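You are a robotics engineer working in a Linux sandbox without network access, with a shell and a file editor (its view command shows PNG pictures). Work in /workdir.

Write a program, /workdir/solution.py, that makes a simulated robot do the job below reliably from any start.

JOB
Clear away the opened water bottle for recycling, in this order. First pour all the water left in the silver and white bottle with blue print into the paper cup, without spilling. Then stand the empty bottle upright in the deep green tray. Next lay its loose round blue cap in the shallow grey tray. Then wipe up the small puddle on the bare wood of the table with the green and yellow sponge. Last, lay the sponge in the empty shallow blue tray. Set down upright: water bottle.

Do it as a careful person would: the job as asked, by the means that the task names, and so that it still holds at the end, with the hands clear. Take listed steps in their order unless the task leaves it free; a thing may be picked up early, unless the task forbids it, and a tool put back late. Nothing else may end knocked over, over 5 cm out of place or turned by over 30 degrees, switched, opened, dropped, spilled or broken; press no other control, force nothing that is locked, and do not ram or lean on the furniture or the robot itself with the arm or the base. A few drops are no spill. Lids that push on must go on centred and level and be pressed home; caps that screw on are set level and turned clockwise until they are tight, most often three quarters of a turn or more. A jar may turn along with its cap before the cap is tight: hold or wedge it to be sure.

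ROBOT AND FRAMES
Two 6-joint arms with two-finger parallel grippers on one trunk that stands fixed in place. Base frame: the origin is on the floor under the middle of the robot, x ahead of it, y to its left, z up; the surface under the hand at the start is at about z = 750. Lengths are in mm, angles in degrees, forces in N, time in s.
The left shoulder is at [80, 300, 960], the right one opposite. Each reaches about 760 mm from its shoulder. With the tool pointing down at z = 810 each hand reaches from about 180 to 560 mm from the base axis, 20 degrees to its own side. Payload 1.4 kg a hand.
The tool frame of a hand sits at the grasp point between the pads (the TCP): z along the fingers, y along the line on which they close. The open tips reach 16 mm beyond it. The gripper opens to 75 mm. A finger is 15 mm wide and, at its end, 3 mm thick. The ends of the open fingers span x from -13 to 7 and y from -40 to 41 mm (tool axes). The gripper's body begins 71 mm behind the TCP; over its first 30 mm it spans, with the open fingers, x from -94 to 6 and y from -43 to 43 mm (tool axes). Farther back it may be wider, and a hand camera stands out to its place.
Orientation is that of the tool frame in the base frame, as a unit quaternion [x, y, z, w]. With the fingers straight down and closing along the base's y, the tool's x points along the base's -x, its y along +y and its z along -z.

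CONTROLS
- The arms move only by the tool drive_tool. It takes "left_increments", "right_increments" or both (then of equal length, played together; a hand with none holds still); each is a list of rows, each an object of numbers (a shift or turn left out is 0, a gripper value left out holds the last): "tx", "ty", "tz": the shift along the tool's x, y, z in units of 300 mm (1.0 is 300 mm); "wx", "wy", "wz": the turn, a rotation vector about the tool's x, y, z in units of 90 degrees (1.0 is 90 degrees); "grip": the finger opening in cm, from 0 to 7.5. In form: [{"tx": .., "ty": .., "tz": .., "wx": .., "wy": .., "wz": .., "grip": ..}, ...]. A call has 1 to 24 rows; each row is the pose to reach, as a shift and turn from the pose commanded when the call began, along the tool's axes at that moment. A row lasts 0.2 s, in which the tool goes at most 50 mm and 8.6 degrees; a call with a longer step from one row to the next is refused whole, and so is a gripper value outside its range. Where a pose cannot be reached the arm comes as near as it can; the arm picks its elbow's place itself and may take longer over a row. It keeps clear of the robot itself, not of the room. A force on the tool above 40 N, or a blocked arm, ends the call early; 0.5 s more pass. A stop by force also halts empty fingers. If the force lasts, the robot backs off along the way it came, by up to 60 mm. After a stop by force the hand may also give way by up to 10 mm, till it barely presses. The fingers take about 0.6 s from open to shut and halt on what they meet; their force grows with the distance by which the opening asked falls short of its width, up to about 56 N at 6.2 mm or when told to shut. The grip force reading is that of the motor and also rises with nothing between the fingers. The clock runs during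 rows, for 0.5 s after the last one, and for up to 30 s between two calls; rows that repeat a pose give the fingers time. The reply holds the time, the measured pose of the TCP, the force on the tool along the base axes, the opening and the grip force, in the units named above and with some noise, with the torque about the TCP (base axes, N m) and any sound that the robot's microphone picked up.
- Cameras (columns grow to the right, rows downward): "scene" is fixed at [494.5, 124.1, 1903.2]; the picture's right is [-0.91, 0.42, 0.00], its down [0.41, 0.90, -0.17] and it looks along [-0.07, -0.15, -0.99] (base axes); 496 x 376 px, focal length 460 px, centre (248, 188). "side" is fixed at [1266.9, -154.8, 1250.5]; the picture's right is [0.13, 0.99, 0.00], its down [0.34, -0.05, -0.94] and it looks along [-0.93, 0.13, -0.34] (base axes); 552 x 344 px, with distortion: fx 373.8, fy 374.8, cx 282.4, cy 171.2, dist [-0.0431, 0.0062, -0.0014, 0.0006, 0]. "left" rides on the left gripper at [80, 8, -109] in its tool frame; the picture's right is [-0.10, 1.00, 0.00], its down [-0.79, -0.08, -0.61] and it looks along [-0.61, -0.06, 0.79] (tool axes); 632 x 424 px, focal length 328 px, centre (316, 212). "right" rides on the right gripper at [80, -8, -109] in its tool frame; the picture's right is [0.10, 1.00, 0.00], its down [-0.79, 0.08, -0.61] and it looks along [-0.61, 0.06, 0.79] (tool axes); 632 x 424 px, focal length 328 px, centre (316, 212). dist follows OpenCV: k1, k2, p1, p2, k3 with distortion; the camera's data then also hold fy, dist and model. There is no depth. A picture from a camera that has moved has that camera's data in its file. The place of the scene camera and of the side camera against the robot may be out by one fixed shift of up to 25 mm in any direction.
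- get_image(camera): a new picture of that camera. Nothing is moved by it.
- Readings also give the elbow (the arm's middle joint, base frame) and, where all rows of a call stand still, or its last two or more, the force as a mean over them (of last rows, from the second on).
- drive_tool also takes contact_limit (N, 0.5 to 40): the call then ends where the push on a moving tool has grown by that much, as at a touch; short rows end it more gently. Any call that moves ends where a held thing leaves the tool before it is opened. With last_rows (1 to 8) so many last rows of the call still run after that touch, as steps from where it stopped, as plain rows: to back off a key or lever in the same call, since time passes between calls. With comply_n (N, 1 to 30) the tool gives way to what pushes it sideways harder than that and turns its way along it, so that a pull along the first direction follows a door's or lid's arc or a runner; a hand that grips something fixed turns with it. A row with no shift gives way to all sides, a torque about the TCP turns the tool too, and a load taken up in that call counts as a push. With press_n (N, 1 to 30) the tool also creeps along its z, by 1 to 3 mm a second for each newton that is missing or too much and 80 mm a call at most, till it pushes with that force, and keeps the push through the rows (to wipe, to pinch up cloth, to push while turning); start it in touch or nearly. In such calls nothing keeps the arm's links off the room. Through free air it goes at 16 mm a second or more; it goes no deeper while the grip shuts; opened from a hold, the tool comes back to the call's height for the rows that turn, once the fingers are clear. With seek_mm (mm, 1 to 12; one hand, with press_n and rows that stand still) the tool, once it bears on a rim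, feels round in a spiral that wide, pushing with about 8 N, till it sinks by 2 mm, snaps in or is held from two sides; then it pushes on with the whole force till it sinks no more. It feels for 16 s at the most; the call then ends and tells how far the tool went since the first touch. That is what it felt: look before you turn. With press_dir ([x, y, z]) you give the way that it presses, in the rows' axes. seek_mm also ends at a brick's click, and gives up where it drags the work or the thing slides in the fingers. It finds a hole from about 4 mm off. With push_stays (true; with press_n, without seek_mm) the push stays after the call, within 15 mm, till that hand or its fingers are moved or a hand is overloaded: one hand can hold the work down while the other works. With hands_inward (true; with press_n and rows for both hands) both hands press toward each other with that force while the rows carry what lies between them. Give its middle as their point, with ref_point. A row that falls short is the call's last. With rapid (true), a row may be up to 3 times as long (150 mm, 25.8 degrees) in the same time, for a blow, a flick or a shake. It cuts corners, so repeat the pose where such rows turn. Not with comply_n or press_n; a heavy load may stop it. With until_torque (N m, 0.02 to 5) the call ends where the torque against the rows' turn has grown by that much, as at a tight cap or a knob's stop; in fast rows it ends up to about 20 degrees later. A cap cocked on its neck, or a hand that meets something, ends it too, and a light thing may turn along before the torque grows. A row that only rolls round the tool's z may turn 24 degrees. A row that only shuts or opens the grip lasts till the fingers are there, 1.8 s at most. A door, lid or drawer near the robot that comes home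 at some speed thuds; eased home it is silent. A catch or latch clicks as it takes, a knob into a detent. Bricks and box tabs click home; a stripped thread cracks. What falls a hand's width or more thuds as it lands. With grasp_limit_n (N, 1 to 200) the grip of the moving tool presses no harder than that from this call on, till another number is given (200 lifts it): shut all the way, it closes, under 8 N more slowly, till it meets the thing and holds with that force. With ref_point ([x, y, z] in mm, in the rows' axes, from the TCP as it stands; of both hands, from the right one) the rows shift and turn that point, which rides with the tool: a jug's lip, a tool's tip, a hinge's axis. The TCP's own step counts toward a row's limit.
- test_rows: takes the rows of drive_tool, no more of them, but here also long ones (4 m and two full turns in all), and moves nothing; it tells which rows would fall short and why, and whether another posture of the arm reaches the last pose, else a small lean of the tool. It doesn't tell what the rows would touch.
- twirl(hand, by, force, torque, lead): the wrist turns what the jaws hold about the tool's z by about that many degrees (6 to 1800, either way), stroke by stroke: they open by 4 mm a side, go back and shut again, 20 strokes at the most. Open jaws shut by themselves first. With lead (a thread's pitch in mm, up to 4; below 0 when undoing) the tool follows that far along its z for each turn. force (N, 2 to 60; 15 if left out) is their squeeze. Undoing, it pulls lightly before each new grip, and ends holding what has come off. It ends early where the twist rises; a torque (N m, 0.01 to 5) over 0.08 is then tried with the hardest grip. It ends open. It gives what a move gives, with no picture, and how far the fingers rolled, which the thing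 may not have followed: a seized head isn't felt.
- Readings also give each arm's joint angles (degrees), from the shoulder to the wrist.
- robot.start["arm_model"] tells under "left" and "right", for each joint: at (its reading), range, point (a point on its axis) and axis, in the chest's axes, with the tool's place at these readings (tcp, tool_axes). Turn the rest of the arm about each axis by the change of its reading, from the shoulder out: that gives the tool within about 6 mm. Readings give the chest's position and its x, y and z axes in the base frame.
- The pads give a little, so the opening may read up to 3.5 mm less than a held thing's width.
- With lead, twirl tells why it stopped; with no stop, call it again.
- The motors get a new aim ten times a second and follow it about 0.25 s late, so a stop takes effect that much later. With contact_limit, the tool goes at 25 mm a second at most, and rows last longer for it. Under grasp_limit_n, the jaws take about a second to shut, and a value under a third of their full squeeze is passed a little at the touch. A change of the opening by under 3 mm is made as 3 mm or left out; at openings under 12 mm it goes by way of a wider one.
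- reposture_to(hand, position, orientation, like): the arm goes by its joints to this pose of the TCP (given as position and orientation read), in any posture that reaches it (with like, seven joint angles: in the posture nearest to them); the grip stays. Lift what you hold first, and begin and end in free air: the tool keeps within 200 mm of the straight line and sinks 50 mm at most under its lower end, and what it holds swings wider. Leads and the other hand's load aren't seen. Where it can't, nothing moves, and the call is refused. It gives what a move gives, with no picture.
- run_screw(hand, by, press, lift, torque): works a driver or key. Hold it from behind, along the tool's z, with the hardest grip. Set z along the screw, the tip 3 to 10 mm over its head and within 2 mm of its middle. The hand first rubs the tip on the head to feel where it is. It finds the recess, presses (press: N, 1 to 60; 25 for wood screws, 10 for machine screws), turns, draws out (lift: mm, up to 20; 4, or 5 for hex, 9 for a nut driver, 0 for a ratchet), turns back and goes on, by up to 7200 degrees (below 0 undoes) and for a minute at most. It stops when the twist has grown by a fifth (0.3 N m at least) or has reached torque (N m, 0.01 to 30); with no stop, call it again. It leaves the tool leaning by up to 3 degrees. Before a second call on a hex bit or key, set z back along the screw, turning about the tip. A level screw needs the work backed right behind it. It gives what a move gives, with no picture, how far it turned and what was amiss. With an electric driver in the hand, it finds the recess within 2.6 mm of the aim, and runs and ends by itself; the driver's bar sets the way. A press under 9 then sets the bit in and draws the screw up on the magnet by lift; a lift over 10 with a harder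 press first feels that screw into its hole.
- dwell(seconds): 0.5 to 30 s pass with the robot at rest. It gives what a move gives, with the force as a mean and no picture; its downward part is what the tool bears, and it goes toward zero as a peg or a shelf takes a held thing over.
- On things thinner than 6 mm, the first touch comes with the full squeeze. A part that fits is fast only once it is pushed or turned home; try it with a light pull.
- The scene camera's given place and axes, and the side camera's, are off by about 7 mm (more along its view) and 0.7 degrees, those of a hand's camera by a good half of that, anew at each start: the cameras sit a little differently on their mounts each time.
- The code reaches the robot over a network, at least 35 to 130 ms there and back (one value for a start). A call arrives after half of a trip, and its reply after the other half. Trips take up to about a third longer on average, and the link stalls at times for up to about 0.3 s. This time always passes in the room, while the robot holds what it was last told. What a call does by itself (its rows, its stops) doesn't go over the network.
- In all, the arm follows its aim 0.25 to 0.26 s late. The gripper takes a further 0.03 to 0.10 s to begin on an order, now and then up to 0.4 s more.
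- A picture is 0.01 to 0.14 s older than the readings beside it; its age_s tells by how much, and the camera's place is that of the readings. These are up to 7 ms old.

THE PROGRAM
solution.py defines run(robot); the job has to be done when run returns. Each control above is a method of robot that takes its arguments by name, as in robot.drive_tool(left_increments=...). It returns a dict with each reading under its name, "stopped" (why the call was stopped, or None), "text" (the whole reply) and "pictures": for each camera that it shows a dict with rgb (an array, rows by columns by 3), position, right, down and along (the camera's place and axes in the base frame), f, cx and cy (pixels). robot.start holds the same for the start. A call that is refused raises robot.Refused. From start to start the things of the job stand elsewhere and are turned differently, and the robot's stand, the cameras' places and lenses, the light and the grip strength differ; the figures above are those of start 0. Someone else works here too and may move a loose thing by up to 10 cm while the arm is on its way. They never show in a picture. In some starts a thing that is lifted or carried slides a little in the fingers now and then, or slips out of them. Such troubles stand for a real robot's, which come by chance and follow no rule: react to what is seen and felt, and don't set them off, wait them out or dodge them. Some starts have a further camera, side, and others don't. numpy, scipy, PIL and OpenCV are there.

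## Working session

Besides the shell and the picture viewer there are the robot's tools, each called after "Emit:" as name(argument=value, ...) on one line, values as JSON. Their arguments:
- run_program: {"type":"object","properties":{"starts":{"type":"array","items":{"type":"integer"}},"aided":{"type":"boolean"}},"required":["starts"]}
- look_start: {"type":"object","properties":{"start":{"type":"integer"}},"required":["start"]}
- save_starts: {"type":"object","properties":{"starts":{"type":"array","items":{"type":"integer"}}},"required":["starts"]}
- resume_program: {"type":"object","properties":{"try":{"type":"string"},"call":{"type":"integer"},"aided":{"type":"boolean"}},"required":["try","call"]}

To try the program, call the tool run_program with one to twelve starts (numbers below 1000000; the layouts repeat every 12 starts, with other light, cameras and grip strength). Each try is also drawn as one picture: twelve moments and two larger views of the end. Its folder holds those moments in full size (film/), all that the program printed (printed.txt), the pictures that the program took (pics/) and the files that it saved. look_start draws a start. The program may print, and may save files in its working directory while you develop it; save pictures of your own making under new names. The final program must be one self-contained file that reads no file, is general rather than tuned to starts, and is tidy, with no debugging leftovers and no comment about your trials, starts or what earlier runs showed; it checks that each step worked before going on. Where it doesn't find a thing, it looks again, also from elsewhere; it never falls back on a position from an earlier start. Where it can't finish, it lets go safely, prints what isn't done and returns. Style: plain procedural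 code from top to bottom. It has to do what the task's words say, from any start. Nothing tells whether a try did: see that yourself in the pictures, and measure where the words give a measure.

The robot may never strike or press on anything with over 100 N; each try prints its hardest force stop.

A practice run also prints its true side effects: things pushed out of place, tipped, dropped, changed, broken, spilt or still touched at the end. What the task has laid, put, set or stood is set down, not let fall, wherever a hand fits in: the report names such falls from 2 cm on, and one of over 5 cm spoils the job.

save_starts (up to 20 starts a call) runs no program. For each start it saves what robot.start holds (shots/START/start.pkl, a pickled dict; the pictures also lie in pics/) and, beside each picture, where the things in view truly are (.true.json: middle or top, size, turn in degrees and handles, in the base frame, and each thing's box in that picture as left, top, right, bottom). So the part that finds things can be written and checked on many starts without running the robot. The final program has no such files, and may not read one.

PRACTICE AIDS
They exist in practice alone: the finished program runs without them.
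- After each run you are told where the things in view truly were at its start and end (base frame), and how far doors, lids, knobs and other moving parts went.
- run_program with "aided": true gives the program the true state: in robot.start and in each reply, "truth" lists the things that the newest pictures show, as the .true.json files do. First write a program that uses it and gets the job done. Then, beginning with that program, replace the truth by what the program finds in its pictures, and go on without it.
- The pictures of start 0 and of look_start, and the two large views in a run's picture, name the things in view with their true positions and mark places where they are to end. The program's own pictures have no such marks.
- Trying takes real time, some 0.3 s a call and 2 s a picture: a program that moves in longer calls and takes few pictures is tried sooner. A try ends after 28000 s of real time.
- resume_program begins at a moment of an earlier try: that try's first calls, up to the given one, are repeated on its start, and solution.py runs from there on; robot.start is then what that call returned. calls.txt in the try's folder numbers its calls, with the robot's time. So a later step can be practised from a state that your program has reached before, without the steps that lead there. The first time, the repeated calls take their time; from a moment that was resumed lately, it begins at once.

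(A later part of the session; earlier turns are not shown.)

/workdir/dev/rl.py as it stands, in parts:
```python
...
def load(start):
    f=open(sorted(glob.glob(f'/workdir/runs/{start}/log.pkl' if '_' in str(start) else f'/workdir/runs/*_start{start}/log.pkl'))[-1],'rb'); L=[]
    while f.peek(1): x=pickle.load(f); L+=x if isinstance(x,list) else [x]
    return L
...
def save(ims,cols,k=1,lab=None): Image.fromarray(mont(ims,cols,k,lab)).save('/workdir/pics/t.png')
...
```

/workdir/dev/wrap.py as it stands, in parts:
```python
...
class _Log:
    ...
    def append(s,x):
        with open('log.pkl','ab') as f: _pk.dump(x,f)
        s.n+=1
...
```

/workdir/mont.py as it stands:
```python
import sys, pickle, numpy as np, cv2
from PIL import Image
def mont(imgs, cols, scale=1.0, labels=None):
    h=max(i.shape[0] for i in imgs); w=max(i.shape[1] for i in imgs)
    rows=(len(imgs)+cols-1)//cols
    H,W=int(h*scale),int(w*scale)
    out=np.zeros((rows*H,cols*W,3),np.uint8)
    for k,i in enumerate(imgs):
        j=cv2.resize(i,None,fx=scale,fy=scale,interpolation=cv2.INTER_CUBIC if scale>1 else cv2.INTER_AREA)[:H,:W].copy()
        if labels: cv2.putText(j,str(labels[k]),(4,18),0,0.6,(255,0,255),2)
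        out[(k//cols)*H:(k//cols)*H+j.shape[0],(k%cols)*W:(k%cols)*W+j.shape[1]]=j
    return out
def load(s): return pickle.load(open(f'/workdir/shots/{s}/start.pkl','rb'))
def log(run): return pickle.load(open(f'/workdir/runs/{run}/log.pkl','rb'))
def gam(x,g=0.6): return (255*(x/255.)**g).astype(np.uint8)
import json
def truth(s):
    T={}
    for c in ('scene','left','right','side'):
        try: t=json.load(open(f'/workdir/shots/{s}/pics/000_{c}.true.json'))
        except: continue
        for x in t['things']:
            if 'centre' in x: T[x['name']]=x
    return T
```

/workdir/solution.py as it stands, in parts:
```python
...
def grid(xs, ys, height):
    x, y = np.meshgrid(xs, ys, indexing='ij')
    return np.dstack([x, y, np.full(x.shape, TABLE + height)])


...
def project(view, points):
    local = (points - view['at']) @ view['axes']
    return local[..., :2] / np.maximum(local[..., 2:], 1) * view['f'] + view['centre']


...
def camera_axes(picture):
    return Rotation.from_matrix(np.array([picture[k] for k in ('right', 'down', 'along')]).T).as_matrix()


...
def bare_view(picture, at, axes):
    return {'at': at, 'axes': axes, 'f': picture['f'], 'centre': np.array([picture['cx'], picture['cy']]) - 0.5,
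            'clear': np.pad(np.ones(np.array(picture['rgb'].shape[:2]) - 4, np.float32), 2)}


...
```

```bash
cd /workdir; grep -n "^def " solution.py
```

```text
73:def spin(vector):
77:def turn_between(a, b):
82:def facing(yaw, pitch):
87:def chain(outer, inner):
91:def carry(frame, points):
95:def frame_at(place, yaw=0.0, height=0.0):
99:def backed(goal, distance):
103:def raised(goal, height):
107:def apart(a, b):
111:def near(a, b, within):
115:def symmetry(name):
121:def rim_distance(x, y, length, width, corner):
126:def gap_to(name, points):
134:def beyond_rim(tray, points):
140:def tray_under(name, place):
145:def frame_of(name, place):
149:def shell(cuts):
156:def grid(xs, ys, height):
163:def shoulder(hand):
167:def bearing(hand, point):
172:def lean(hand, point):
177:def as_true(hand, position, axes):
183:def as_read(hand, position, axes):
189:def reading(hand):
195:def pose(hand):
199:def opening(hand):
203:def joints(hand, goal):
222:def posture(hand, angles):
234:def joint_room(hand, path):
239:def rod(radius, *corners):
244:def hand_parts(hand, width=None):
261:def arm_parts(hand, goal):
266:def lying():
270:def free_room(hand, path, ignore=(), width=None):
284:def choose(hand, options, ignore, what, width=None):
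301:def line(start, goal, step=30.0, swing=6.0):
307:def arc(hand, start, goal, step, swing):
320:def send(hand, rows, **options):
325:def drive(hand, path, restarts=4):
347:def slide(hand, goal, step=12.0):
351:def creep(hand, goal, within=2.0, step=8.0):
361:def travel(hand, goal):
389:def grip(hand, width, force=200):
393:def let_go(hand, width=OPEN):
403:def check_hold(hand):
410:def park(hand):
422:def project(view, points):
427:def sample(image, pixels):
433:def in_sight(view, points):
437:def without(view, points, radius):
450:def camera_axes(picture):
454:def snap(camera):
459:def grain_of(gx, gy, faint):
465:def bare_view(picture, at, axes):
470:def make_view(shot):
499:def find_mount(hand, shots):
519:def likeness(pixels, name):
527:def candidates(view, name, area):
564:def distance_to(view, name, place):
568:def edges_of(name, above):
586:def outline(view, name, frame):
617:def slopes(view, frame, rows, offsets):
625:def match(view, frame, rows, reach):
643:def solve(x, spread, state, matches, loose=()):
664:def nudged(view, x):
670:def refine(view, name, place, rise, reaches):
694:def fits_near(view, name, place):
712:def evidence(view, name, frame, rows):
728:def vacant(name, place):
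734:def overlooks(view, name, place):
740:def spot(view, name, area):
753:def study(view, wanted=(), everywhere=False):
799:def look(camera, *wanted, everywhere=False):
803:def load_view(hand):
818:def note_load(hand):
832:def resemblance(view, level, points, then, slips):
839:def best_slip(view, name, points, marks, slips):
853:def follow_load(hand):
870:def cup_tint():
886:def wet_edges(view, area):
900:def wet_points(view, centre):
915:def looks_wet(view, centre):
929:def spot_puddle(view):
949:def outward(hand, place, back, height, pitch, aside=0.0):
955:def survey(hand):
961:def search(seen, what):
978:def locate(name):
982:def view_from_above(hand, place, height=0.0, side=0):
992:def find(hand, name):
1007:def stays(name, *cameras):
1016:def aim(name, local):
1020:def home_in(hand, name, local, within):
1031:def is_home(name, margin=9.0):
1037:def yaws_for(hand, name, place):
1044:def pinch(name, yaw, pitch, beyond):
1049:def close_on(hand, name, yaw):
1067:def good_hold(hand):
1075:def check_load(hand):
1080:def fetch(hand, name):
1105:def seated(hand, yaw, ahead=0.0, height=0.0, dip=0.0):
1111:def facing_for(hand, tray):
1120:def bear_down(hand, goal, depth):
1137:def release(hand):
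1152:def put_aside(hand):
1173:def seen_home(camera, name):
1177:def check_in(hand, name):
1184:def lay_in(name):
1203:def tipped(cup, heading, twist, tilt):
1214:def check_water():
1225:def pour():
1261:def stand_bottle():
1277:def lay_cap():
1282:def strokes_over(wet):
1305:def wipe_over(wet):
1321:def see_water():
1339:def wipe():
1355:def lay_sponge():
1362:def note_puddle(camera):
1369:def prepare():
1389:def clear_hands():
1395:def confirm():
1407:def withdraw():
1417:def attempt(step, tries=5, after_trouble=False):
1430:def run(robot):
```

```bash
cd /workdir; cat > dev/tzoom.py <<'EOF'
from rl import *
import json,os
d='runs/026_start809/pics/'
def flat(p):
    c=json.load(open(p[:-4]+'.json')); rgb=np.array(Image.open(p).convert('RGB'))
    c=c.get('camera',c) if isinstance(c.get('camera'),dict) else c
    pic={**c,'rgb':rgb}; v=bare_view(pic,np.array(c['position']),camera_axes(pic))
    g=grid(np.arange(640,480,-0.4),np.arange(-20,-220,-0.4),0)
    return cv2.remap(rgb,*project(v,g).astype(np.float32).transpose(2,0,1),cv2.INTER_CUBIC)
ims=[];lab=[]
for n in ('016','191','264','306'):
    ims.append(flat(d+n+'_scene.png')); lab.append(n)
save(ims,2,1,lab)
EOF
./py dev/tzoom.py; cp pics/t.png pics/t3.png; ls runs/026_start809/pics/*.png | tail -n 22; sed -n 880,946p solution.py; sed -n 1280,1354p solution.py
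```

```text
runs/026_start809/pics/195_right.png
runs/026_start809/pics/201_right.png
runs/026_start809/pics/204_right.png
runs/026_start809/pics/212_right.png
runs/026_start809/pics/214_right.png
runs/026_start809/pics/215_scene.png
runs/026_start809/pics/217_right.png
runs/026_start809/pics/218_scene.png
runs/026_start809/pics/261_right.png
runs/026_start809/pics/263_right.png
runs/026_start809/pics/264_scene.png
runs/026_start809/pics/265_right.png
runs/026_start809/pics/266_scene.png
runs/026_start809/pics/268_right.png
runs/026_start809/pics/270_right.png
runs/026_start809/pics/271_right.png
runs/026_start809/pics/276_right.png
runs/026_start809/pics/277_right.png
runs/026_start809/pics/301_right.png
runs/026_start809/pics/304_scene.png
runs/026_start809/pics/305_scene.png
runs/026_start809/pics/306_scene.png
        return None
    rim = sample(view['image'], project(view, carry(frame, shell([(top, 42, 42, 42)]))))
    colour = sample(view['image'], project(view, mouth[floor])).mean(axis=0) / np.median(rim, axis=0)
    return (colour[BLUE] - colour[RED]) / colour.mean()


def wet_edges(view, area):
    """Cells of the table, the slope of sharp faint edges on them, and which of them are bare wood."""
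    for name, place in lying().items():
        view = without(view, carry(frame_at(place), shell(CUTS[name])), 5)
    cells = grid(*[np.arange(low, high, CELL) for low, high in area], 0)
    flat = sample(view['image'], project(view, cells))
    bare = cv2.erode((in_sight(view, cells) & (flat.min(axis=2) > 0.55)).astype(np.float32), np.ones((5, 5)))
    red = np.log(np.clip(flat[..., 0], 0.1, 1.08))
    sharp, soft = [cv2.GaussianBlur(red * bare, (0, 0), blur) / (cv2.GaussianBlur(bare, (0, 0), blur) + 1e-4)
                   for blur in (0.9, 3.5)]
    bare = cv2.erode(bare, np.ones((3, 3)))
    return cells[..., :2], (np.dstack(np.gradient(sharp - soft)) * bare[..., None]).astype(np.float32), bare > 0


def wet_points(view, centre):
    """Points on the rim of any water round the centre; the cells there, and which of them are in sight.

    A short edge that runs only one way is the wood's grain.
    """
    cells, slope, bare = wet_edges(view, [(v - 70, v + 70) for v in centre])
    rim = (np.linalg.norm(slope, axis=2) > 0.012) & (np.linalg.norm(cells - centre, axis=2) < 55)
    count, labels = cv2.connectedComponents(rim.astype(np.uint8))
    for label in range(1, count):
        edge = slope[labels == label]
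        weak, strong = np.linalg.eigvalsh(edge.T @ edge)
        rim[labels == label] = len(edge) >= (12 if weak > 0.1 * strong else 45)
    return cells[rim], cells, bare


def looks_wet(view, centre):
    """Whether a patch is darker than the wood and, unlike a shadow, no warmer and sharp all round."""
    rim, cells, bare = wet_points(view, centre)
    distance = np.linalg.norm(cells - centre, axis=2)
    inner, outer = distance < 20, abs(distance - 47) < 5
    x, y = (np.vstack([rim, cells[~bare & (abs(distance - 32) < 12)]]) - centre).T
    sectors = set(np.degrees(np.arctan2(y, x))[np.hypot(x, y) > 18] // 30 % 12)
    if len(rim) < 60 or len(sectors) < 10 or bare[inner].mean() < 0.5 or bare[outer].mean() < 0.3:
        return False
    flat = sample(view['image'], project(view, np.insert(cells, 2, TABLE, axis=2)))
    red, _, blue = np.median(flat[inner & bare], axis=0) / np.median(flat[outer & bare], axis=0)
    return 0.72 < red < 0.94 and 0.98 < blue / red < 1.09


def spot_puddle(view):
    """The rim of a roundish patch of wet wood, or None."""
    cells, slope, _ = wet_edges(view, WORK_AREA)
    slope = slope / np.maximum(np.linalg.norm(slope, axis=2, keepdims=True), 0.015)
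    x, y = np.mgrid[-22:23, -22:23] * CELL
    radius = np.hypot(x, y) + 1e-6
    ring = np.dstack([x, y]) / radius[..., None] ** 2 * (abs(radius - 30) < 13)[..., None] * CELL / (2 * np.pi)
    score = cv2.matchTemplate(np.maximum(np.linalg.norm(slope, axis=2, keepdims=True) - 0.5, 0) * 2 * slope,
                              ring.astype(np.float32), cv2.TM_CCORR)
    score = cv2.GaussianBlur(score, (0, 0), 2)
    while score.max() > 0.8:
        i, j = np.unravel_index(score.argmax(), score.shape)
        if looks_wet(view, cells[i + 22, j + 22]):
            return wet_points(view, cells[i + 22, j + 22])[0]
        score[max(i - 22, 0):i + 23, max(j - 22, 0):j + 23] = 0
    return None




def strokes_over(wet):
    """The clear strokes that draw the sponge back over wet points: (from, to, how well each is wiped, cost)."""
    centre, strokes = wet.mean(axis=0), []
    for turn in range(-60, 61, 15):
        frame = frame_at((*centre, bearing('right', centre) + turn))
        x, y = ((wet - centre) @ frame[1][:2, :2]).T
        steps = np.arange(x.max() - 26, min(x.min(), x.max() - 70) - 41, -8)
        for lane in np.arange(y.min() - 24, y.max() + 25, 6):
            path = [chain((carry(frame, np.array([step, lane, 0])), frame[1]), S['hold']['right'])
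                    for step in steps]
            gaps = np.minimum(free_room('right', path, ('table',)),
                              free_room('right', path, ('table', *HOME.values())) - 14)
            free = (gaps > 6) & [joint_room('right', [goal]) > 5 for goal in path]
            parts = np.split(np.arange(len(steps)), np.flatnonzero(np.diff(free)) + 1)
            part = max(parts, key=lambda indices: free[indices].sum())
            if free[part].sum() > 5:
                first, last = part[0], part[-1]
                margin = np.min([33 - abs(y - lane), steps[first] + 47 - x, x - steps[last] + 25], axis=0)
                cost = abs(turn) / 400 + max(20 - gaps[part].min(), 0) / 60
                strokes.append((path[first], path[last], np.clip(margin / 14, 0, 1), cost))
    return strokes


def wipe_over(wet):
    """Draw the sponge over wet points stroke by stroke; pushed, it would dig in and bend the wrist."""
    strokes, left = strokes_over(wet), np.ones(len(wet))
    for _ in range(4 if any(stroke[2].any() for stroke in strokes) else 0):
        first, last, wiped, _ = max(strokes, key=lambda stroke: (left @ stroke[2]) * (1 - stroke[3]))
        travel('right', raised(first, 35))
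        creep('right', raised(first, 4), 4)
        slide('right', raised(first, -WIPE_DEPTH), 3)
        position, axes = pose('right')
        slide('right', (position + last[0] - first[0], axes), 6)
        slide('right', raised(pose('right'), 55), 8)
        left *= 1 - 0.75 * wiped
        if left.max() < 0.2:
            break


def see_water():
    """Points on the rim of what is left of the puddle, from as many views as it takes to see all its place."""
    centre, wet, seen = S['puddle'].mean(axis=0), [], False
    for side in (-1, 1):
        view_from_above('right', centre, 30, side)
        for camera in ('right', 'scene'):
            view = make_view(snap(camera))
            study(view)
            points, cells, bare = wet_points(view, centre)
            wet, seen = wet + [points], seen | bare
        share = seen[np.linalg.norm(cells[:, :, None] - S['puddle'], axis=3).min(axis=2) < 4].mean()
        if share > 0.97:
            break
    if share < 0.7:
        raise RuntimeError('the place of the puddle is hidden')
    return np.vstack(wet)


def wipe():
    """Wipe till the puddle is gone."""
    if S['puddle'] is None:
        search(note_puddle, 'puddle')
    fetch('right', 'sponge')
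    look('scene')
    wet = np.vstack([S['puddle'], see_water()])
    for specks in (0, 0, 30):
        wipe_over(wet)
        check_load('right')
        wet = see_water()
        if len(wet) <= specks:
            return
    raise RuntimeError('some water is left')
```

View /workdir/pics/t3.png

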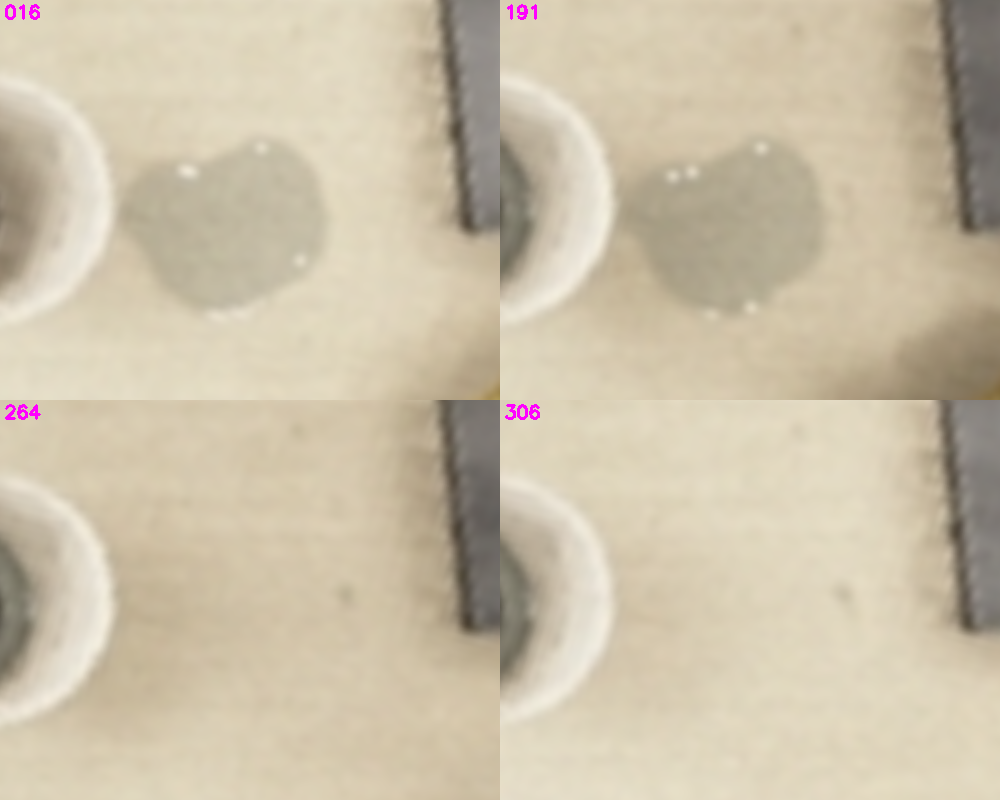

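```bash
cd /workdir; cat > dev/tzoom2.py <<'EOF'
from rl import *
d='runs/026_start809/pics/'
ims=[];lab=[]
for n in ('217','261','263','265'):
    ims.append(np.array(Image.open(d+n+'_right.png').convert('RGB'))); lab.append(n)
save(ims,2,1.3,lab)
EOF
./py dev/tzoom2.py; cp pics/t.png pics/t4.png
```

```text
(no output)
```

View /workdir/pics/t4.png

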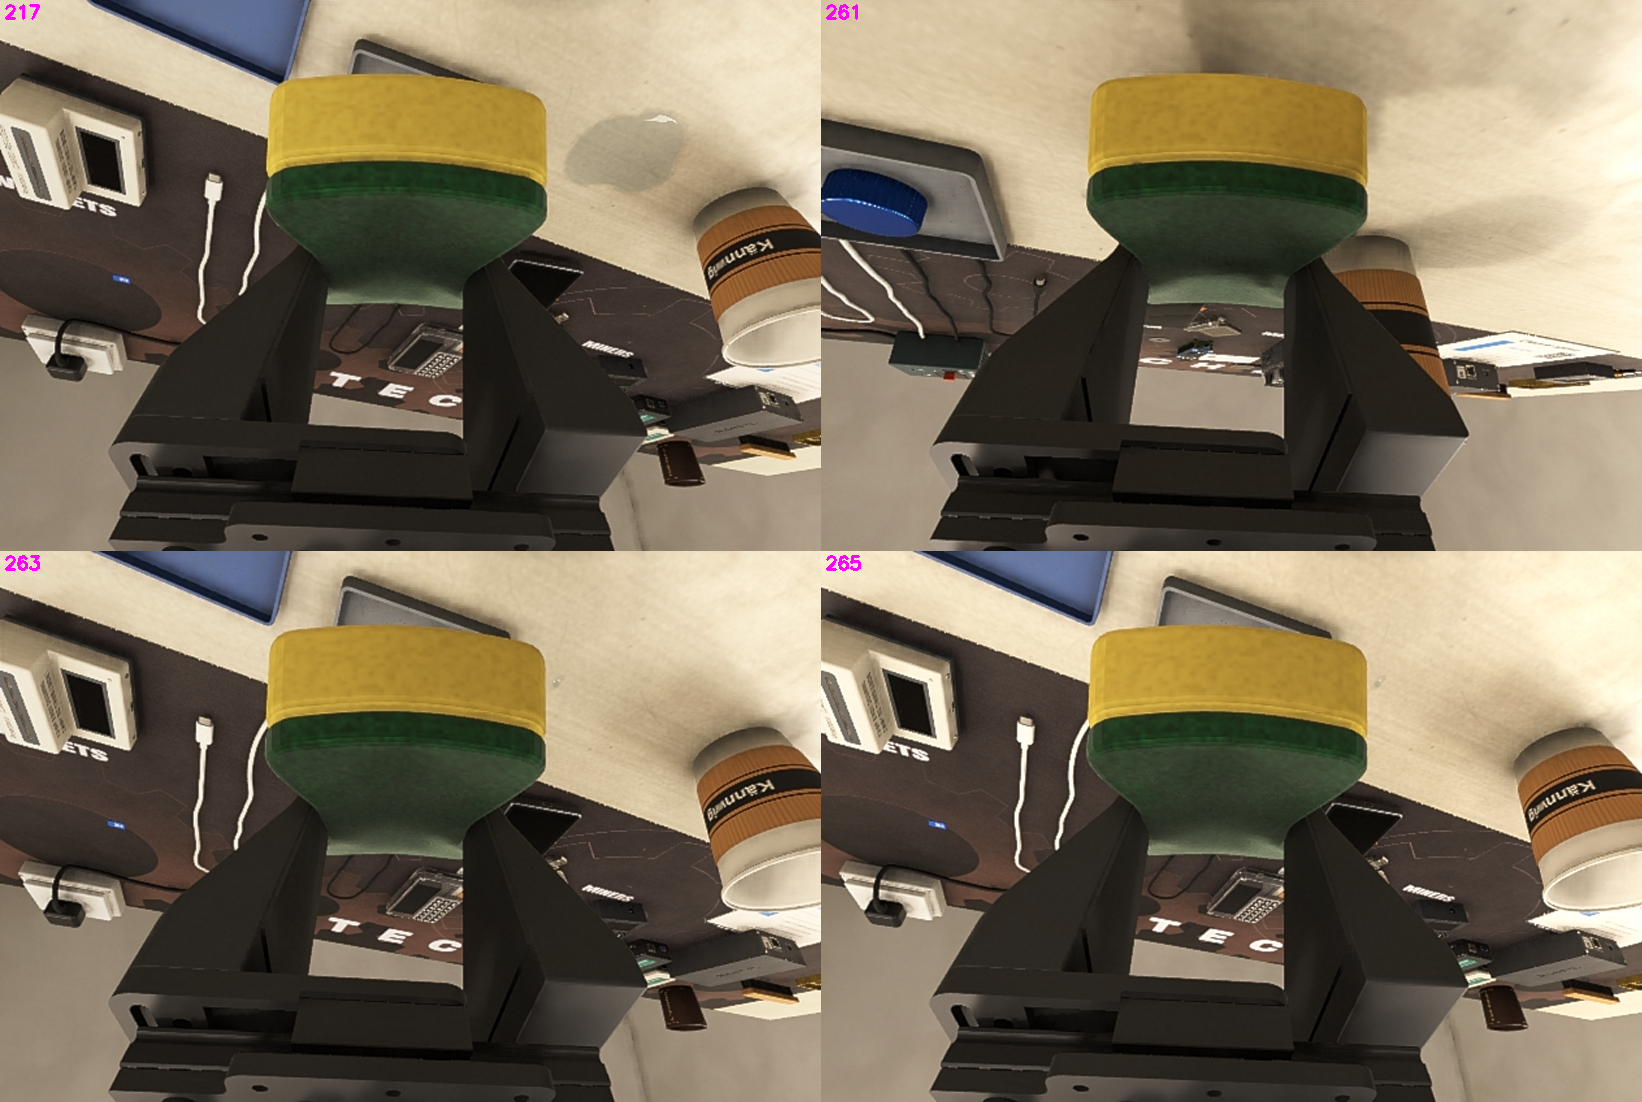

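```bash
cd /workdir; cat > dev/tdrop.py <<'EOF'
from rl import *
import json,os
def viewof(p):
    c=json.load(open(p[:-4]+'.json')); rgb=np.array(Image.open(p).convert('RGB'))
    c=c.get('camera',c) if isinstance(c.get('camera'),dict) else c
    pic={**c,'rgb':rgb}; return bare_view(pic,np.array(c['position']),camera_axes(pic)),rgb
def flat(p,g):
    v,rgb=viewof(p)
    return cv2.remap(rgb,*project(v,g).astype(np.float32).transpose(2,0,1),cv2.INTER_CUBIC).astype(np.float32)
ims=[];lab=[]
for d in sys.argv[1:]:
    ps=sorted(glob.glob(d+'/pics/*scene.png'),key=lambda p:int(os.path.basename(p).split('_')[0]))
    ps=[p for p in ps if int(os.path.basename(p).split('_')[0])>3]
    xs,ys=np.arange(690,370,-1.0),np.arange(170,-270,-1.0)
    g=grid(xs,ys,0)
    a,b=flat(ps[0],g),flat(ps[-1],g)
    a*=np.median(b/np.maximum(a,1),axis=(0,1))
    r=a[...,0]/np.maximum(b[...,0],1); q=(a[...,2]/np.maximum(b[...,2],1))/r
    m=((r>.72)&(r<.94)&(q>.97)&(q<1.1)&(b.min(axis=2)>140)).astype(np.float32)
    s=cv2.GaussianBlur(m,(0,0),18); i,j=np.unravel_index(s.argmax(),s.shape)
    g=grid(np.arange(xs[i]+80,xs[i]-80,-.62),np.arange(ys[j]+80,ys[j]-80,-.62),0)
    a=flat(ps[0],g); b=np.mean([flat(p,g) for p in ps[-2:]],axis=0)
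    for im,t in ((a,'before'),(b,'after')):
        im=im/np.median(im,axis=(0,1))
        ims.append(np.clip(170+(im-1)*420,0,255).astype(np.uint8)); lab.append(d[-3:]+' '+t)
save(ims,6,1,lab)
EOF
./py dev/tdrop.py runs/025_start7*; cp pics/t.png pics/t1.png; ./py dev/tdrop.py runs/026_start8*; cp pics/t.png pics/t2.png
```

```text
/workdir/dev/tdrop.py:18: RuntimeWarning: divide by zero encountered in divide
  r=a[...,0]/np.maximum(b[...,0],1); q=(a[...,2]/np.maximum(b[...,2],1))/r
/workdir/dev/tdrop.py:18: RuntimeWarning: invalid value encountered in divide
  r=a[...,0]/np.maximum(b[...,0],1); q=(a[...,2]/np.maximum(b[...,2],1))/r
/workdir/dev/tdrop.py:18: RuntimeWarning: divide by zero encountered in divide
  r=a[...,0]/np.maximum(b[...,0],1); q=(a[...,2]/np.maximum(b[...,2],1))/r
/workdir/dev/tdrop.py:18: RuntimeWarning: invalid value encountered in divide
  r=a[...,0]/np.maximum(b[...,0],1); q=(a[...,2]/np.maximum(b[...,2],1))/r
```

View /workdir/pics/t1.png

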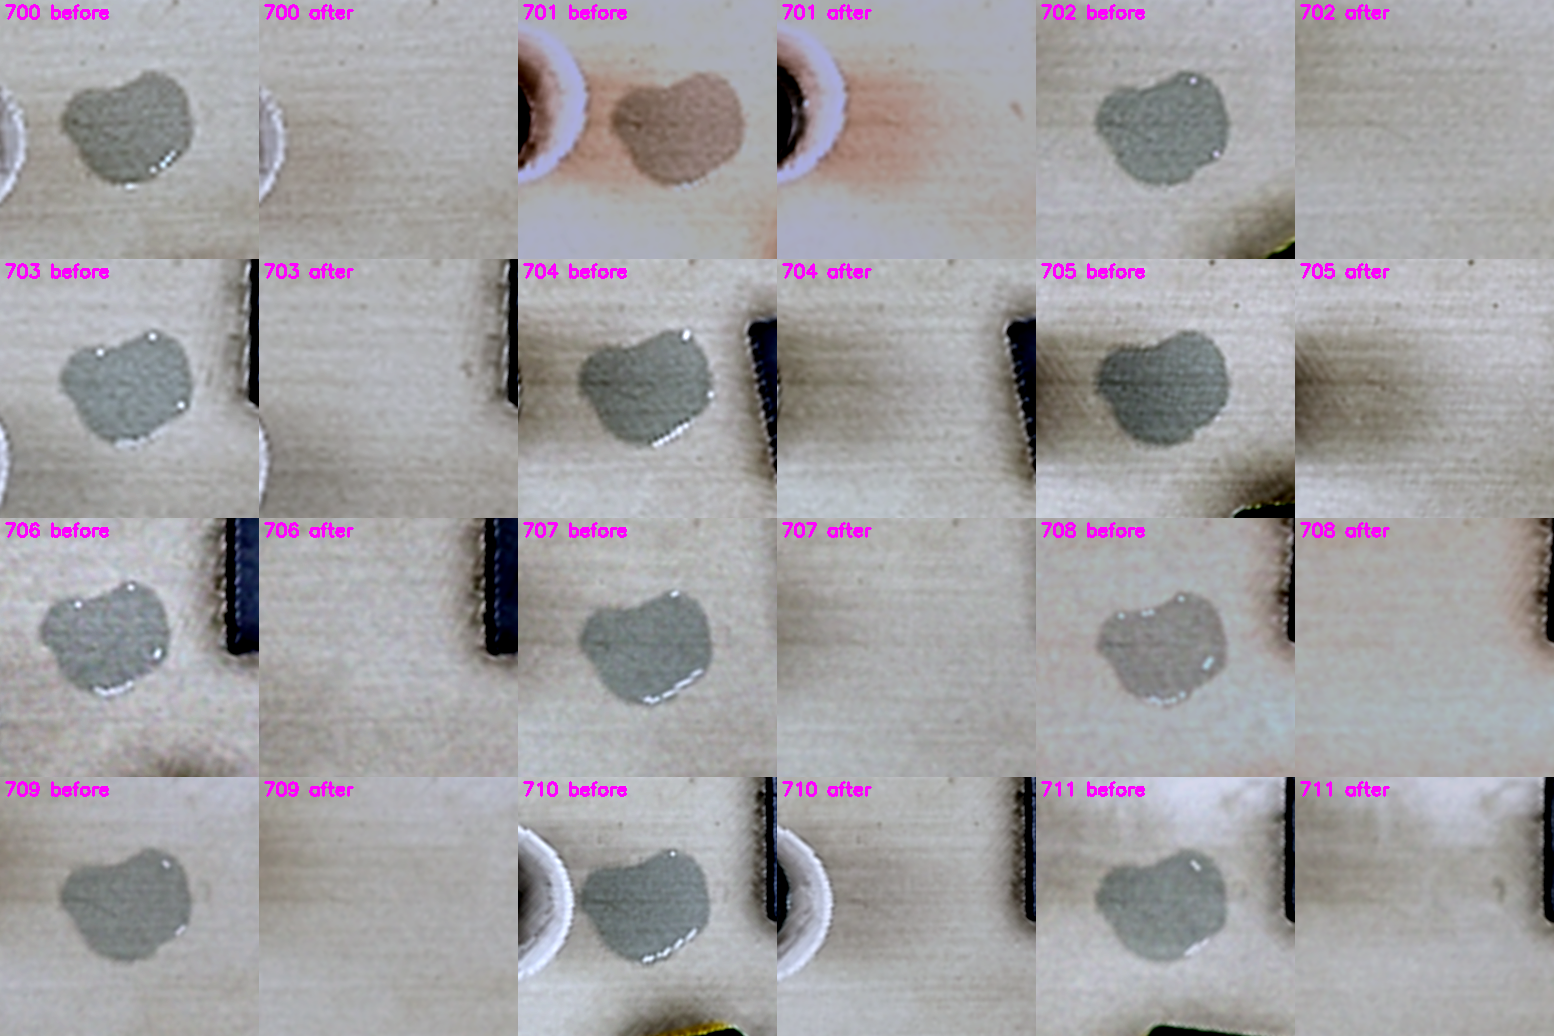

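View /workdir/pics/t2.png

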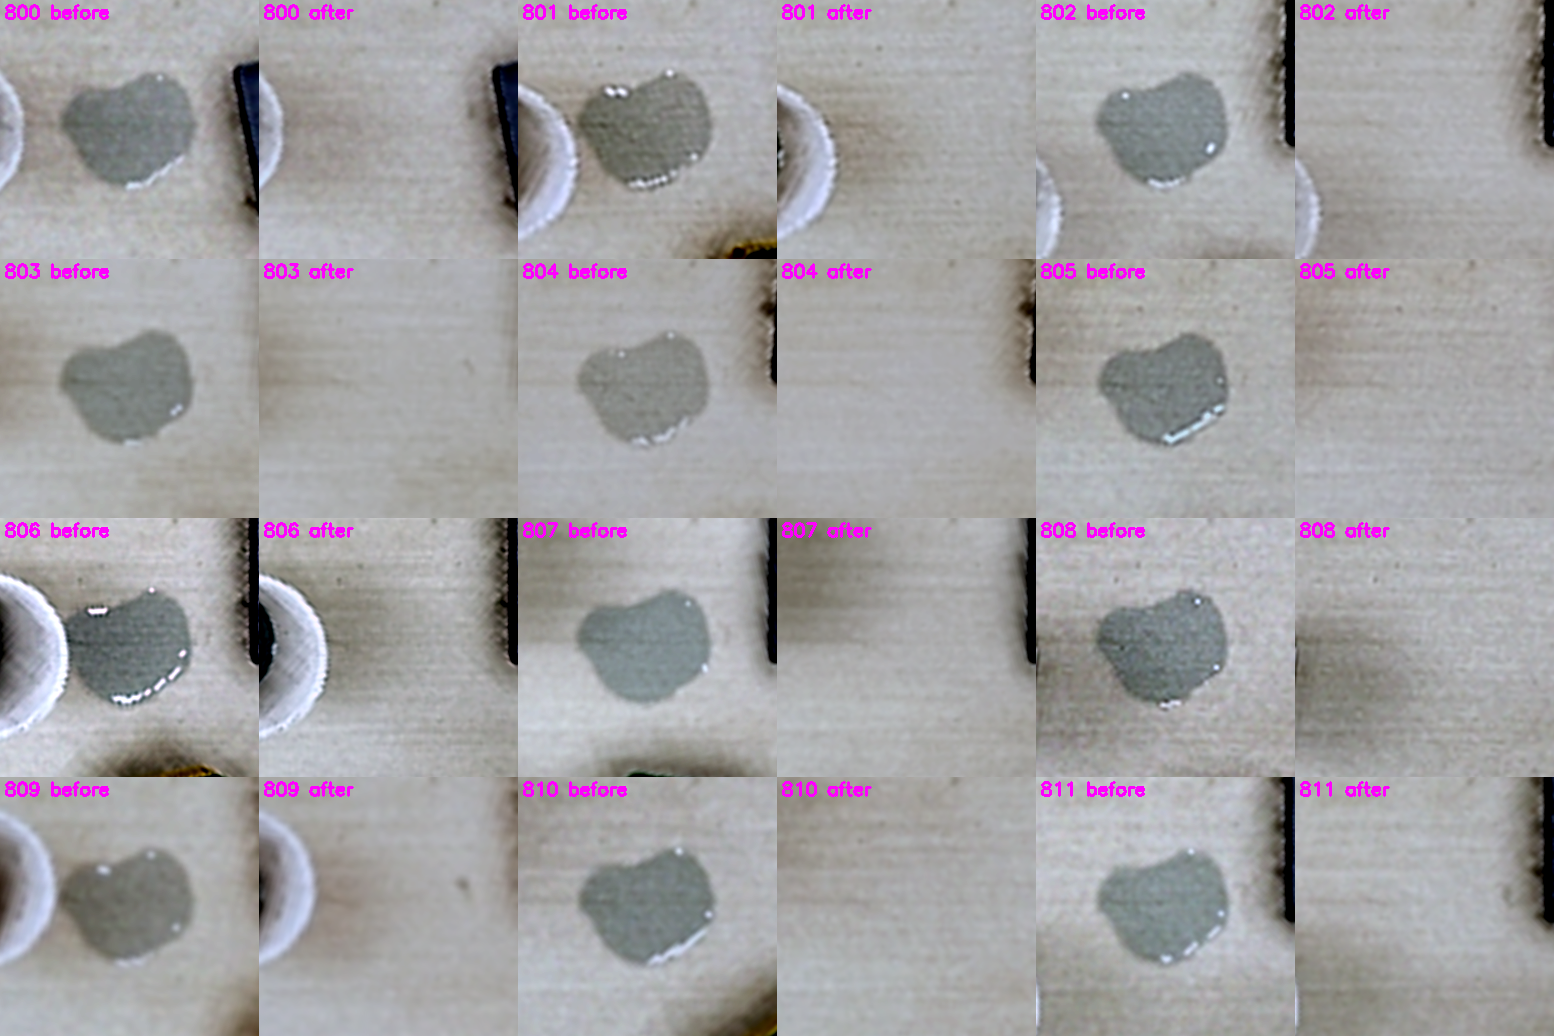

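```bash
cd /workdir; cp solution.py keep_final_v1.py; cat build.sh; ls dev; ls runs | tail -n 60 | tr '\n' ' '; ls runs/*/log.pkl | tail -n 30 | tr '\n' ' '; sed -n 1,72p solution.py; sed -n 264,392p solution.py
```

```text
#!/bin/bash
cd /workdir; cat dev/p1_geometry.py <(echo) dev/p2_vision.py <(echo) dev/p3_steps.py > solution.py; [ "$1" = final ] || cat dev/wrap.py >> solution.py; python3 -m py_compile solution.py; rm -rf __pycache__; wc -l solution.py
all.sh
camerr.py
drill.py
e1.py
e2.py
e20.py
e21.py
e22.py
e23.py
e24.py
e25.py
e26.py
e3.py
e30.py
e31.py
e32.py
e33.py
ed.py
errmodel.py
fingerfit.py
fit0.py
gt.py
kin.py
layouts.pkl
mot.py
ov.py
p1_geometry.py
p2_vision.py
p3_steps.py
pp.py
reach.py
reach2.py
rep.py
resume.py
rl.py
sim.py
simcase.py
slides.py
t1.py
tbear.py
tc3.py
tc4.py
tc5.py
tcup.py
tcup2.py
tcup3.py
tcupmove.py
tdrop.py
tend.py
tfaint.py
tfalse.py
tfin.py
tfind.py
tips.py
tload.py
tmem.py
tmount.py
tmoved.py
tov.py
tp.py
tpour.py
tq.py
tq2.py
tq3.py
tq4.py
treach.py
tseat.py
tslant.py
tslant2.py
tslide.py
tslide2.py
tv2.py
tvis.py
tw10.py
tw11.py
tw3.py
tw4.py
tw5.py
tw6.py
tw7.py
tw8.py
tw9.py
twet.py
twet2.py
tzoom.py
tzoom2.py
vis.py
wrap.py
016_start405 016_start410 017_start402 018_start404 018_start410 018_start500 018_start501 018_start502 018_start503 018_start504 018_start505 018_start506 018_start507 018_start508 018_start509 019_start401 019_start509 020_start600 020_start601 020_start602 020_start603 020_start604 020_start605 020_start606 020_start607 020_start608 020_start609 020_start610 020_start611 021_start102 021_start305 021_start406 021_start602 022_start406 023_start305 024_start305 025_start700 025_start701 025_start702 025_start703 025_start704 025_start705 025_start706 025_start707 025_start708 025_start709 025_start710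 025_start711 026_start800 026_start801 026_start802 026_start803 026_start804 026_start805 026_start806 026_start807 026_start808 026_start809 026_start810 026_start811 runs/018_start501/log.pkl runs/018_start502/log.pkl runs/018_start503/log.pkl runs/018_start504/log.pkl runs/018_start505/log.pkl runs/018_start506/log.pkl runs/018_start507/log.pkl runs/018_start508/log.pkl runs/018_start509/log.pkl runs/019_start401/log.pkl runs/019_start509/log.pkl runs/020_start600/log.pkl runs/020_start601/log.pkl runs/020_start602/log.pkl runs/020_start603/log.pkl runs/020_start604/log.pkl runs/020_start605/log.pkl runs/020_start606/log.pkl runs/020_start607/log.pkl runs/020_start608/log.pkl runs/020_start609/log.pkl runs/020_start610/log.pkl runs/020_start611/log.pkl runs/021_start102/log.pkl runs/021_start305/log.pkl runs/021_start406/log.pkl runs/021_start602/log.pkl runs/022_start406/log.pkl runs/023_start305/log.pkl runs/024_start305/log.pkl """Pour a bottle out into a cup, put bottle, cap and sponge in their trays and wipe up a puddle.

Lengths are in mm and angles in degrees. A pose is (position, rotation matrix), a place on the
table is (x, y, yaw). A check that fails raises RuntimeError, and the step is then tried anew.
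"""
import cv2
import numpy as np
from scipy.spatial.transform import Rotation

TABLE = 750.0
TRAY_FLOOR = 2.0
WALL = 2.0
OPEN = 75.0
UP = np.array([0.0, 0.0, 1.0])
WORK_AREA = ((250, 700), (-580, 580))
CELL = 2.0
RED, BLUE, ANY = 0, 2, 3

SIDE = {'left': 1, 'right': -1}
LINKS = np.array([264.0, 252.2, 74.0])
KINK = 13.77
WRIST = np.array([-44.0, 0.0, -166.3])
JOINT_LOW = np.array([-148, -88, KINK + 12, -88, 2, -118])
JOINT_HIGH = np.array([173, 118, 175, 88, 178, 118])
# Outline of an open finger as the hand camera sees it, from the outer edge round the tip.
FINGER_OUTLINE = np.array([[7.5, 51.3, -31], [7.5, 43.8, -13], [7.5, 40.2, 9], [5, 38.5, 15.5],
                           [3, 37.5, 16.4], [-5, 37.5, 16.6], [-17.5, 37.5, 4], [-32, 37.5, -17]])

# Each thing as a stack of level cuts: height, half length, half width, corner radius.
CUTS = {
    'bottle': [(z, r, r, r) for z, r in ((0, 28), (5, 31.5), (50, 31.5), (95, 31.5), (143.5, 31.5),
                                         (163.5, 17.2), (180, 16.8))],
    'cup': [(z, r, r, r) for z, r in ((0, 30), (18, 32.1), (52, 36.2), (86, 40.2), (112, 44.6))],
    'cap': [(z, r, r, r) for z, r in ((0, 19.7), (14, 19.7), (16, 18))],
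    'sponge': [(0, 46.8, 32, 7), (3, 47.4, 32.6, 8), (28.5, 47.4, 32.6, 8), (31.4, 46, 31.3, 7)],
    'green tray': [(0, 75, 75, 5), (28, 75, 75, 5)],
    'grey tray': [(0, 52, 52, 5), (12, 52, 52, 5)],
    'blue tray': [(0, 52, 38, 5), (10, 52, 38, 5)],
}
# Lightness, blueness and greenness of each top against the wood's: (mean, spread).
COLOUR = {
    'bottle': ((0.2, 0.1, 0), (0.22, 0.6, 0.2)),
    'label': ((0.65, 0.2, 0), (0.4, 0.9, 0.3)),
    'cup': ((0.75, 0, 0), (0.5, 0.18, 0.08)),
    'cap': ((0.6, 1.35, -0.25), (0.65, 0.95, 0.45)),
    'sponge': ((0.33, 0.2, 0.52), (0.25, 0.25, 0.27)),
    'green tray': ((0.25, 0.22, 0.47), (0.25, 0.27, 0.27)),
    'grey tray': ((0.64, 0.18, -0.04), (0.25, 0.12, 0.08)),
    'blue tray': ((0.5, 0.8, -0.18), (0.38, 0.35, 0.2)),
}

# How each thing is taken: height of the pinch, and ways as (pitch of the fingers, reach beyond the TCP).
GRASP = {'bottle': (102, ((18, -7), (26, -6), (34, 0))),
         'cap': (10.5, ((56, 9), (70, 9), (85, 9))),
         'sponge': (19, ((56, 9), (70, 9), (85, 9)))}
# How far a load may well shift along and turn about the tool's axes.
SLIP = {'bottle': (25, 4, 15, 8, 12, 8), 'sponge': (5, 2, 5, 5, 15, 5)}
# The sponge goes into its close-fitting tray toe first: (how far ahead, height, dip of the toe).
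TOE_FIRST = ((-6, 20, 6), (-6, 8.5, 6), (2, 8.5, 6), (1, 1, 0))
HOME = {'bottle': 'green tray', 'cap': 'grey tray', 'sponge': 'blue tray'}
SPONGE_SQUEEZE = 44.0
SPONGE_SEAM = 26.0
WIPE_DEPTH = 10.0
# Ways to travel: (rise above the higher end, pull towards the shoulder for each mm of rise).
DETOURS = ((None, 0), (0, 0), (40, 0), (40, 0.5), (90, 0), (90, 0.5), (150, 0), (150, 0.5), (220, 0.4))

# What the robot knows at the moment; filled by run().
S = {}


# ---------------------------------------------------------------- geometry



def lying():
    return {name: place for name, place in S['places'].items() if name not in S['held'].values()}


def free_room(hand, path, ignore=(), width=None):
    """For each pose, the gap between the arm with its load and the nearest thing."""
    parts = np.vstack(hand_parts(hand, width))
    balls = np.array([np.vstack([np.c_[carry(goal, parts[:, :3]), parts[:, 3]], *arm_parts(hand, goal)])
                      for goal in path])
    height = balls[..., 2] - TABLE
    gaps = np.full(height.shape, 999.0) if 'table' in ignore else height
    for name, place in lying().items():
        if name not in ignore:
            origin, axes = frame_at(place)
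            gaps = np.minimum(gaps, gap_to(name, (balls[..., :3] - origin) @ axes))
    return (gaps - balls[..., 3]).min(axis=1)


def choose(hand, options, ignore, what, width=None):
    """Of options (choice, cost, poses), the choice that leaves most room to things and joints."""
    best, best_score = None, -np.inf
    for choice, cost, path in options:
        slack = joint_room(hand, path)
        if slack > 0:
            gap = free_room(hand, path, ignore, width).min()
            score = min(gap, 20) + 0.3 * min(gap, 45) + min(slack, 12) - cost
            if gap > 2 and score > best_score:
                best, best_score = choice, score
    if best is None:
        raise RuntimeError('no room or reach to ' + what)
    return best


# ---------------------------------------------------------------- moving

def line(start, goal, step=30.0, swing=6.0):
    shift, turn = goal[0] - start[0], turn_between(start[1], goal[1])
    count = int(max(np.linalg.norm(shift) / step, np.linalg.norm(turn) / swing)) + 1
    return [(start[0] + shift * k, start[1] @ spin(turn * k)) for k in np.linspace(0, 1, count + 1)[1:]]


def arc(hand, start, goal, step, swing):
    """Poses from start to goal with all joints turning evenly, eased at both ends."""
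    first, last = joints(hand, start), joints(hand, goal)
    shares = np.linspace(0, 1, 25)
    fine = [posture(hand, first + (last - first) * k)[0] for k in shares]
    rows = np.cumsum([0] + [max(np.linalg.norm(b[0] - a[0]) / step,
                                np.linalg.norm(turn_between(a[1], b[1])) / swing) + 1e-6
                            for a, b in zip(fine, fine[1:])])
    t = np.linspace(0, 1, int(1.3 * rows[-1]) + 2)[1:]
    eased = 0.45 * t + 0.55 * t * t * (3 - 2 * t)
    return [posture(hand, first + (last - first) * k)[0] for k in np.interp(eased * rows[-1], rows, shares)]


def send(hand, rows, **options):
    S['readings'] = reply = S['robot'].drive_tool(**{hand + '_increments': rows}, **options)
    return reply['stopped']


def drive(hand, path, restarts=4):
    """Play poses, counted from where the tool is, which takes up the joints' lag.

    The robot may take a soft sponge for lost; the move goes on if the fingers still squeeze it.
    """
    poses = [reading(hand)] + [as_read(hand, *goal) for goal in path]
    for first in range(0, len(path), 24):
        origin, axes = poses[first]
        rows = [dict(zip(('tx', 'ty', 'tz', 'wx', 'wy', 'wz'),
                         np.r_[(p - origin) @ axes / 300, turn_between(axes, r) / 90].tolist()))
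                for p, r in poses[first + 1:first + 25]]
        stopped = send(hand, rows)
        check_hold(hand)
        if stopped and 'left the tool' in stopped and S['held'][hand] == 'sponge' and restarts:
            here = pose(hand)
            rest = path[np.argmin([np.linalg.norm(p - here[0]) for p, _ in path]) + 2:] or path[-1:]
            drive(hand, line(here, rest[0], 8, 3) + rest[1:], restarts - 1)
            return
        if stopped:
            raise RuntimeError(f'the {hand} arm was stopped: {stopped}')


def slide(hand, goal, step=12.0):
    drive(hand, line(pose(hand), goal, step, step / 3))


def creep(hand, goal, within=2.0, step=8.0):
    """Go straight in short moves, each of which takes up what friction kept from the last."""
    for way in line(pose(hand), goal, step, step / 3):
        slide(hand, way)
    for _ in range(3):
        if near(pose(hand), goal, within):
            return
        slide(hand, goal)


def travel(hand, goal):
    """Go to a pose by the lowest way that keeps clear of everything."""
    start = pose(hand)
    step, swing = {None: (42, 7.5), 'bottle': (20, 4)}.get(S['held'][hand], (30, 6))
    ends = free_room(hand, [start, goal])
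    best, best_spare = None, -12.0
    for rise, pull in DETOURS:
        stops = [start, goal]
        if rise is not None:
            top = max(start[0][2], goal[0][2]) + rise
            stops[1:1] = [(p + (top - p[2]) * (UP - pull * spin(UP * bearing(hand, p))[:, 0]), r)
                          for p, r in (start, goal) if top - p[2] > 5]
        if stops[1:-1] and joint_room(hand, stops[1:-1]) < -2:
            continue
        path = [way for a, b in zip(stops, stops[1:]) for way in arc(hand, a, b, step, swing)]
        points = np.array([p for p, _ in path])
        wanted = np.min([gap + 0.25 * np.linalg.norm(points - end[0], axis=1)
                         for gap, end in zip(ends, (start, goal))], axis=0)
        spare = (free_room(hand, path) - np.minimum(wanted, 35)).min()
        if spare > best_spare:
            best, best_spare = path, spare
        if spare > -3:
            break
    if best is None:
        raise RuntimeError(f'no clear way for the {hand} hand')
    drive(hand, best)


def grip(hand, width, force=200):
    send(hand, [{'grip': width / 10}] * 2, grasp_limit_n=force)
```

```bash
cd /workdir; sed -n 215,266p runs/026_start809/calls.txt | cut -c1-220; sed -n 1355,1448p solution.py
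```

```text
215 282.0 s drive_tool
216 282.8 s drive_tool
217 283.6 s drive_tool
218 284.4 s drive_tool
219 285.9 s drive_tool
220 289.5 s drive_tool
221 291.5 s drive_tool
222 292.9 s drive_tool
223 293.7 s drive_tool
224 294.5 s drive_tool
225 295.4 s drive_tool
226 296.2 s drive_tool
227 297.0 s drive_tool
228 297.8 s drive_tool
229 299.4 s drive_tool
230 302.4 s drive_tool
231 304.4 s drive_tool
232 304.4 s get_image
233 307.6 s drive_tool
234 307.7 s get_image
235 308.1 s get_image
236 308.4 s get_image
237 309.4 s get_image
238 311.7 s drive_tool
239 311.8 s get_image
240 316.4 s drive_tool
241 316.5 s get_image
242 317.2 s get_image
243 318.2 s drive_tool
244 319.0 s drive_tool
245 319.8 s drive_tool
246 320.5 s drive_tool
247 320.6 s get_image
248 320.8 s get_image
249 322.4 s drive_tool
250 323.2 s drive_tool
251 324.0 s drive_tool
252 324.8 s drive_tool
253 325.6 s drive_tool
254 326.4 s drive_tool
255 327.1 s drive_tool
256 327.9 s drive_tool
257 328.7 s drive_tool
258 329.5 s drive_tool
259 330.2 s drive_tool
260 331.0 s drive_tool
261 332.0 s drive_tool
262 332.8 s drive_tool
263 333.6 s drive_tool
264 334.4 s drive_tool
265 335.6 s drive_tool
266 336.4 s drive_tool
def lay_sponge():
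    """Lay the sponge in the blue tray, and once more if it has come to lie on the rim."""
    lay_in('sponge')
    if not is_home('sponge', 4):
        lay_in('sponge')


def note_puddle(camera):
    view = make_view(snap(camera))
    study(view)
    S['puddle'] = spot_puddle(view)
    return S['puddle'] is not None


def prepare():
    """Learn how the cameras sit on the hands, and where everything lies."""
    S['readings'] = S['robot'].dwell(seconds=0.5)
    shots = {hand: [snap(hand)] for hand in SIDE}
    for hand in SIDE:
        slide(hand, raised(pose(hand), 110), 24)
        travel(hand, survey(hand)[0])
        shots[hand].append(snap(hand))
        park(hand)
        find_mount(hand, [snap(hand)] + shots[hand])
    look('scene', *CUTS)
    for hand in SIDE:
        study(make_view(shots[hand][1]))
    for name in CUTS:
        if name not in S['places']:
            locate(name)
    note_puddle('scene')
    S['dry'] = cup_tint()


def clear_hands():
    for hand in SIDE:
        put_aside(hand)
        park(hand)


def confirm():
    """With the hands clear, see that the three things are still in their trays."""
    clear_hands()
    for name, hand, step in (('bottle', 'left', stand_bottle), ('cap', 'right', lay_cap),
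                             ('sponge', 'right', lay_sponge)):
        if not seen_home('scene', name):
            find(hand, name)
            if not is_home(name):
                step()
            park(hand)


def withdraw():
    """Set a badly held bottle down at once; lift low hands clear of the things round them."""
    for hand in SIDE:
        check_hold(hand)
        if S['held'][hand] == 'bottle' and not good_hold(hand):
            put_aside(hand)
        elif pose(hand)[0][2] < TABLE + 140:
            slide(hand, raised(pose(hand), 50) if S['held'][hand] else backed(pose(hand), 55))


def attempt(step, tries=5, after_trouble=False):
    for _ in range(tries):
        try:
            if after_trouble:
                withdraw()
            step()
            return True
        except Exception as trouble:
            print(f'{step.__name__}: {trouble}')
            after_trouble = True
    return False


def run(robot):
    S.update(robot=robot, readings=robot.start, chest=np.array(robot.start['chest position']))
    # Where the things lie, the puddle's rim and the empty cup's tint.
    S.update(places={}, puddle=None, dry=None)
    # For each camera: the wood's colour, and things that it has lost close up, so that a faint outline will do.
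    S.update(wood={}, faint=set())
    # For each hand: what it holds, the tool's pose on that, edges noted on it, and where it was taken.
    S.update(held=dict.fromkeys(SIDE), hold={}, marks={}, taken={})
    # How the hand cameras are mounted, how far each hand is off its readings, and how unsure that is.
    S.update(mount={}, shift=dict.fromkeys(SIDE, np.zeros(3)), tilt=dict.fromkeys(SIDE, np.zeros(3)),
             doubt={'scene': (0.1, 0.01), 'left': (18, 2.5), 'right': (18, 2.5)})
    steps = [prepare, pour, stand_bottle, lay_cap, wipe, lay_sponge, confirm]
    while steps and attempt(steps[0]):
        steps.pop(0)
    if steps:
        attempt(clear_hands, after_trouble=True)
        print('Not done:', ', '.join(step.__name__ for step in steps))
    else:
        print('All done.')
```

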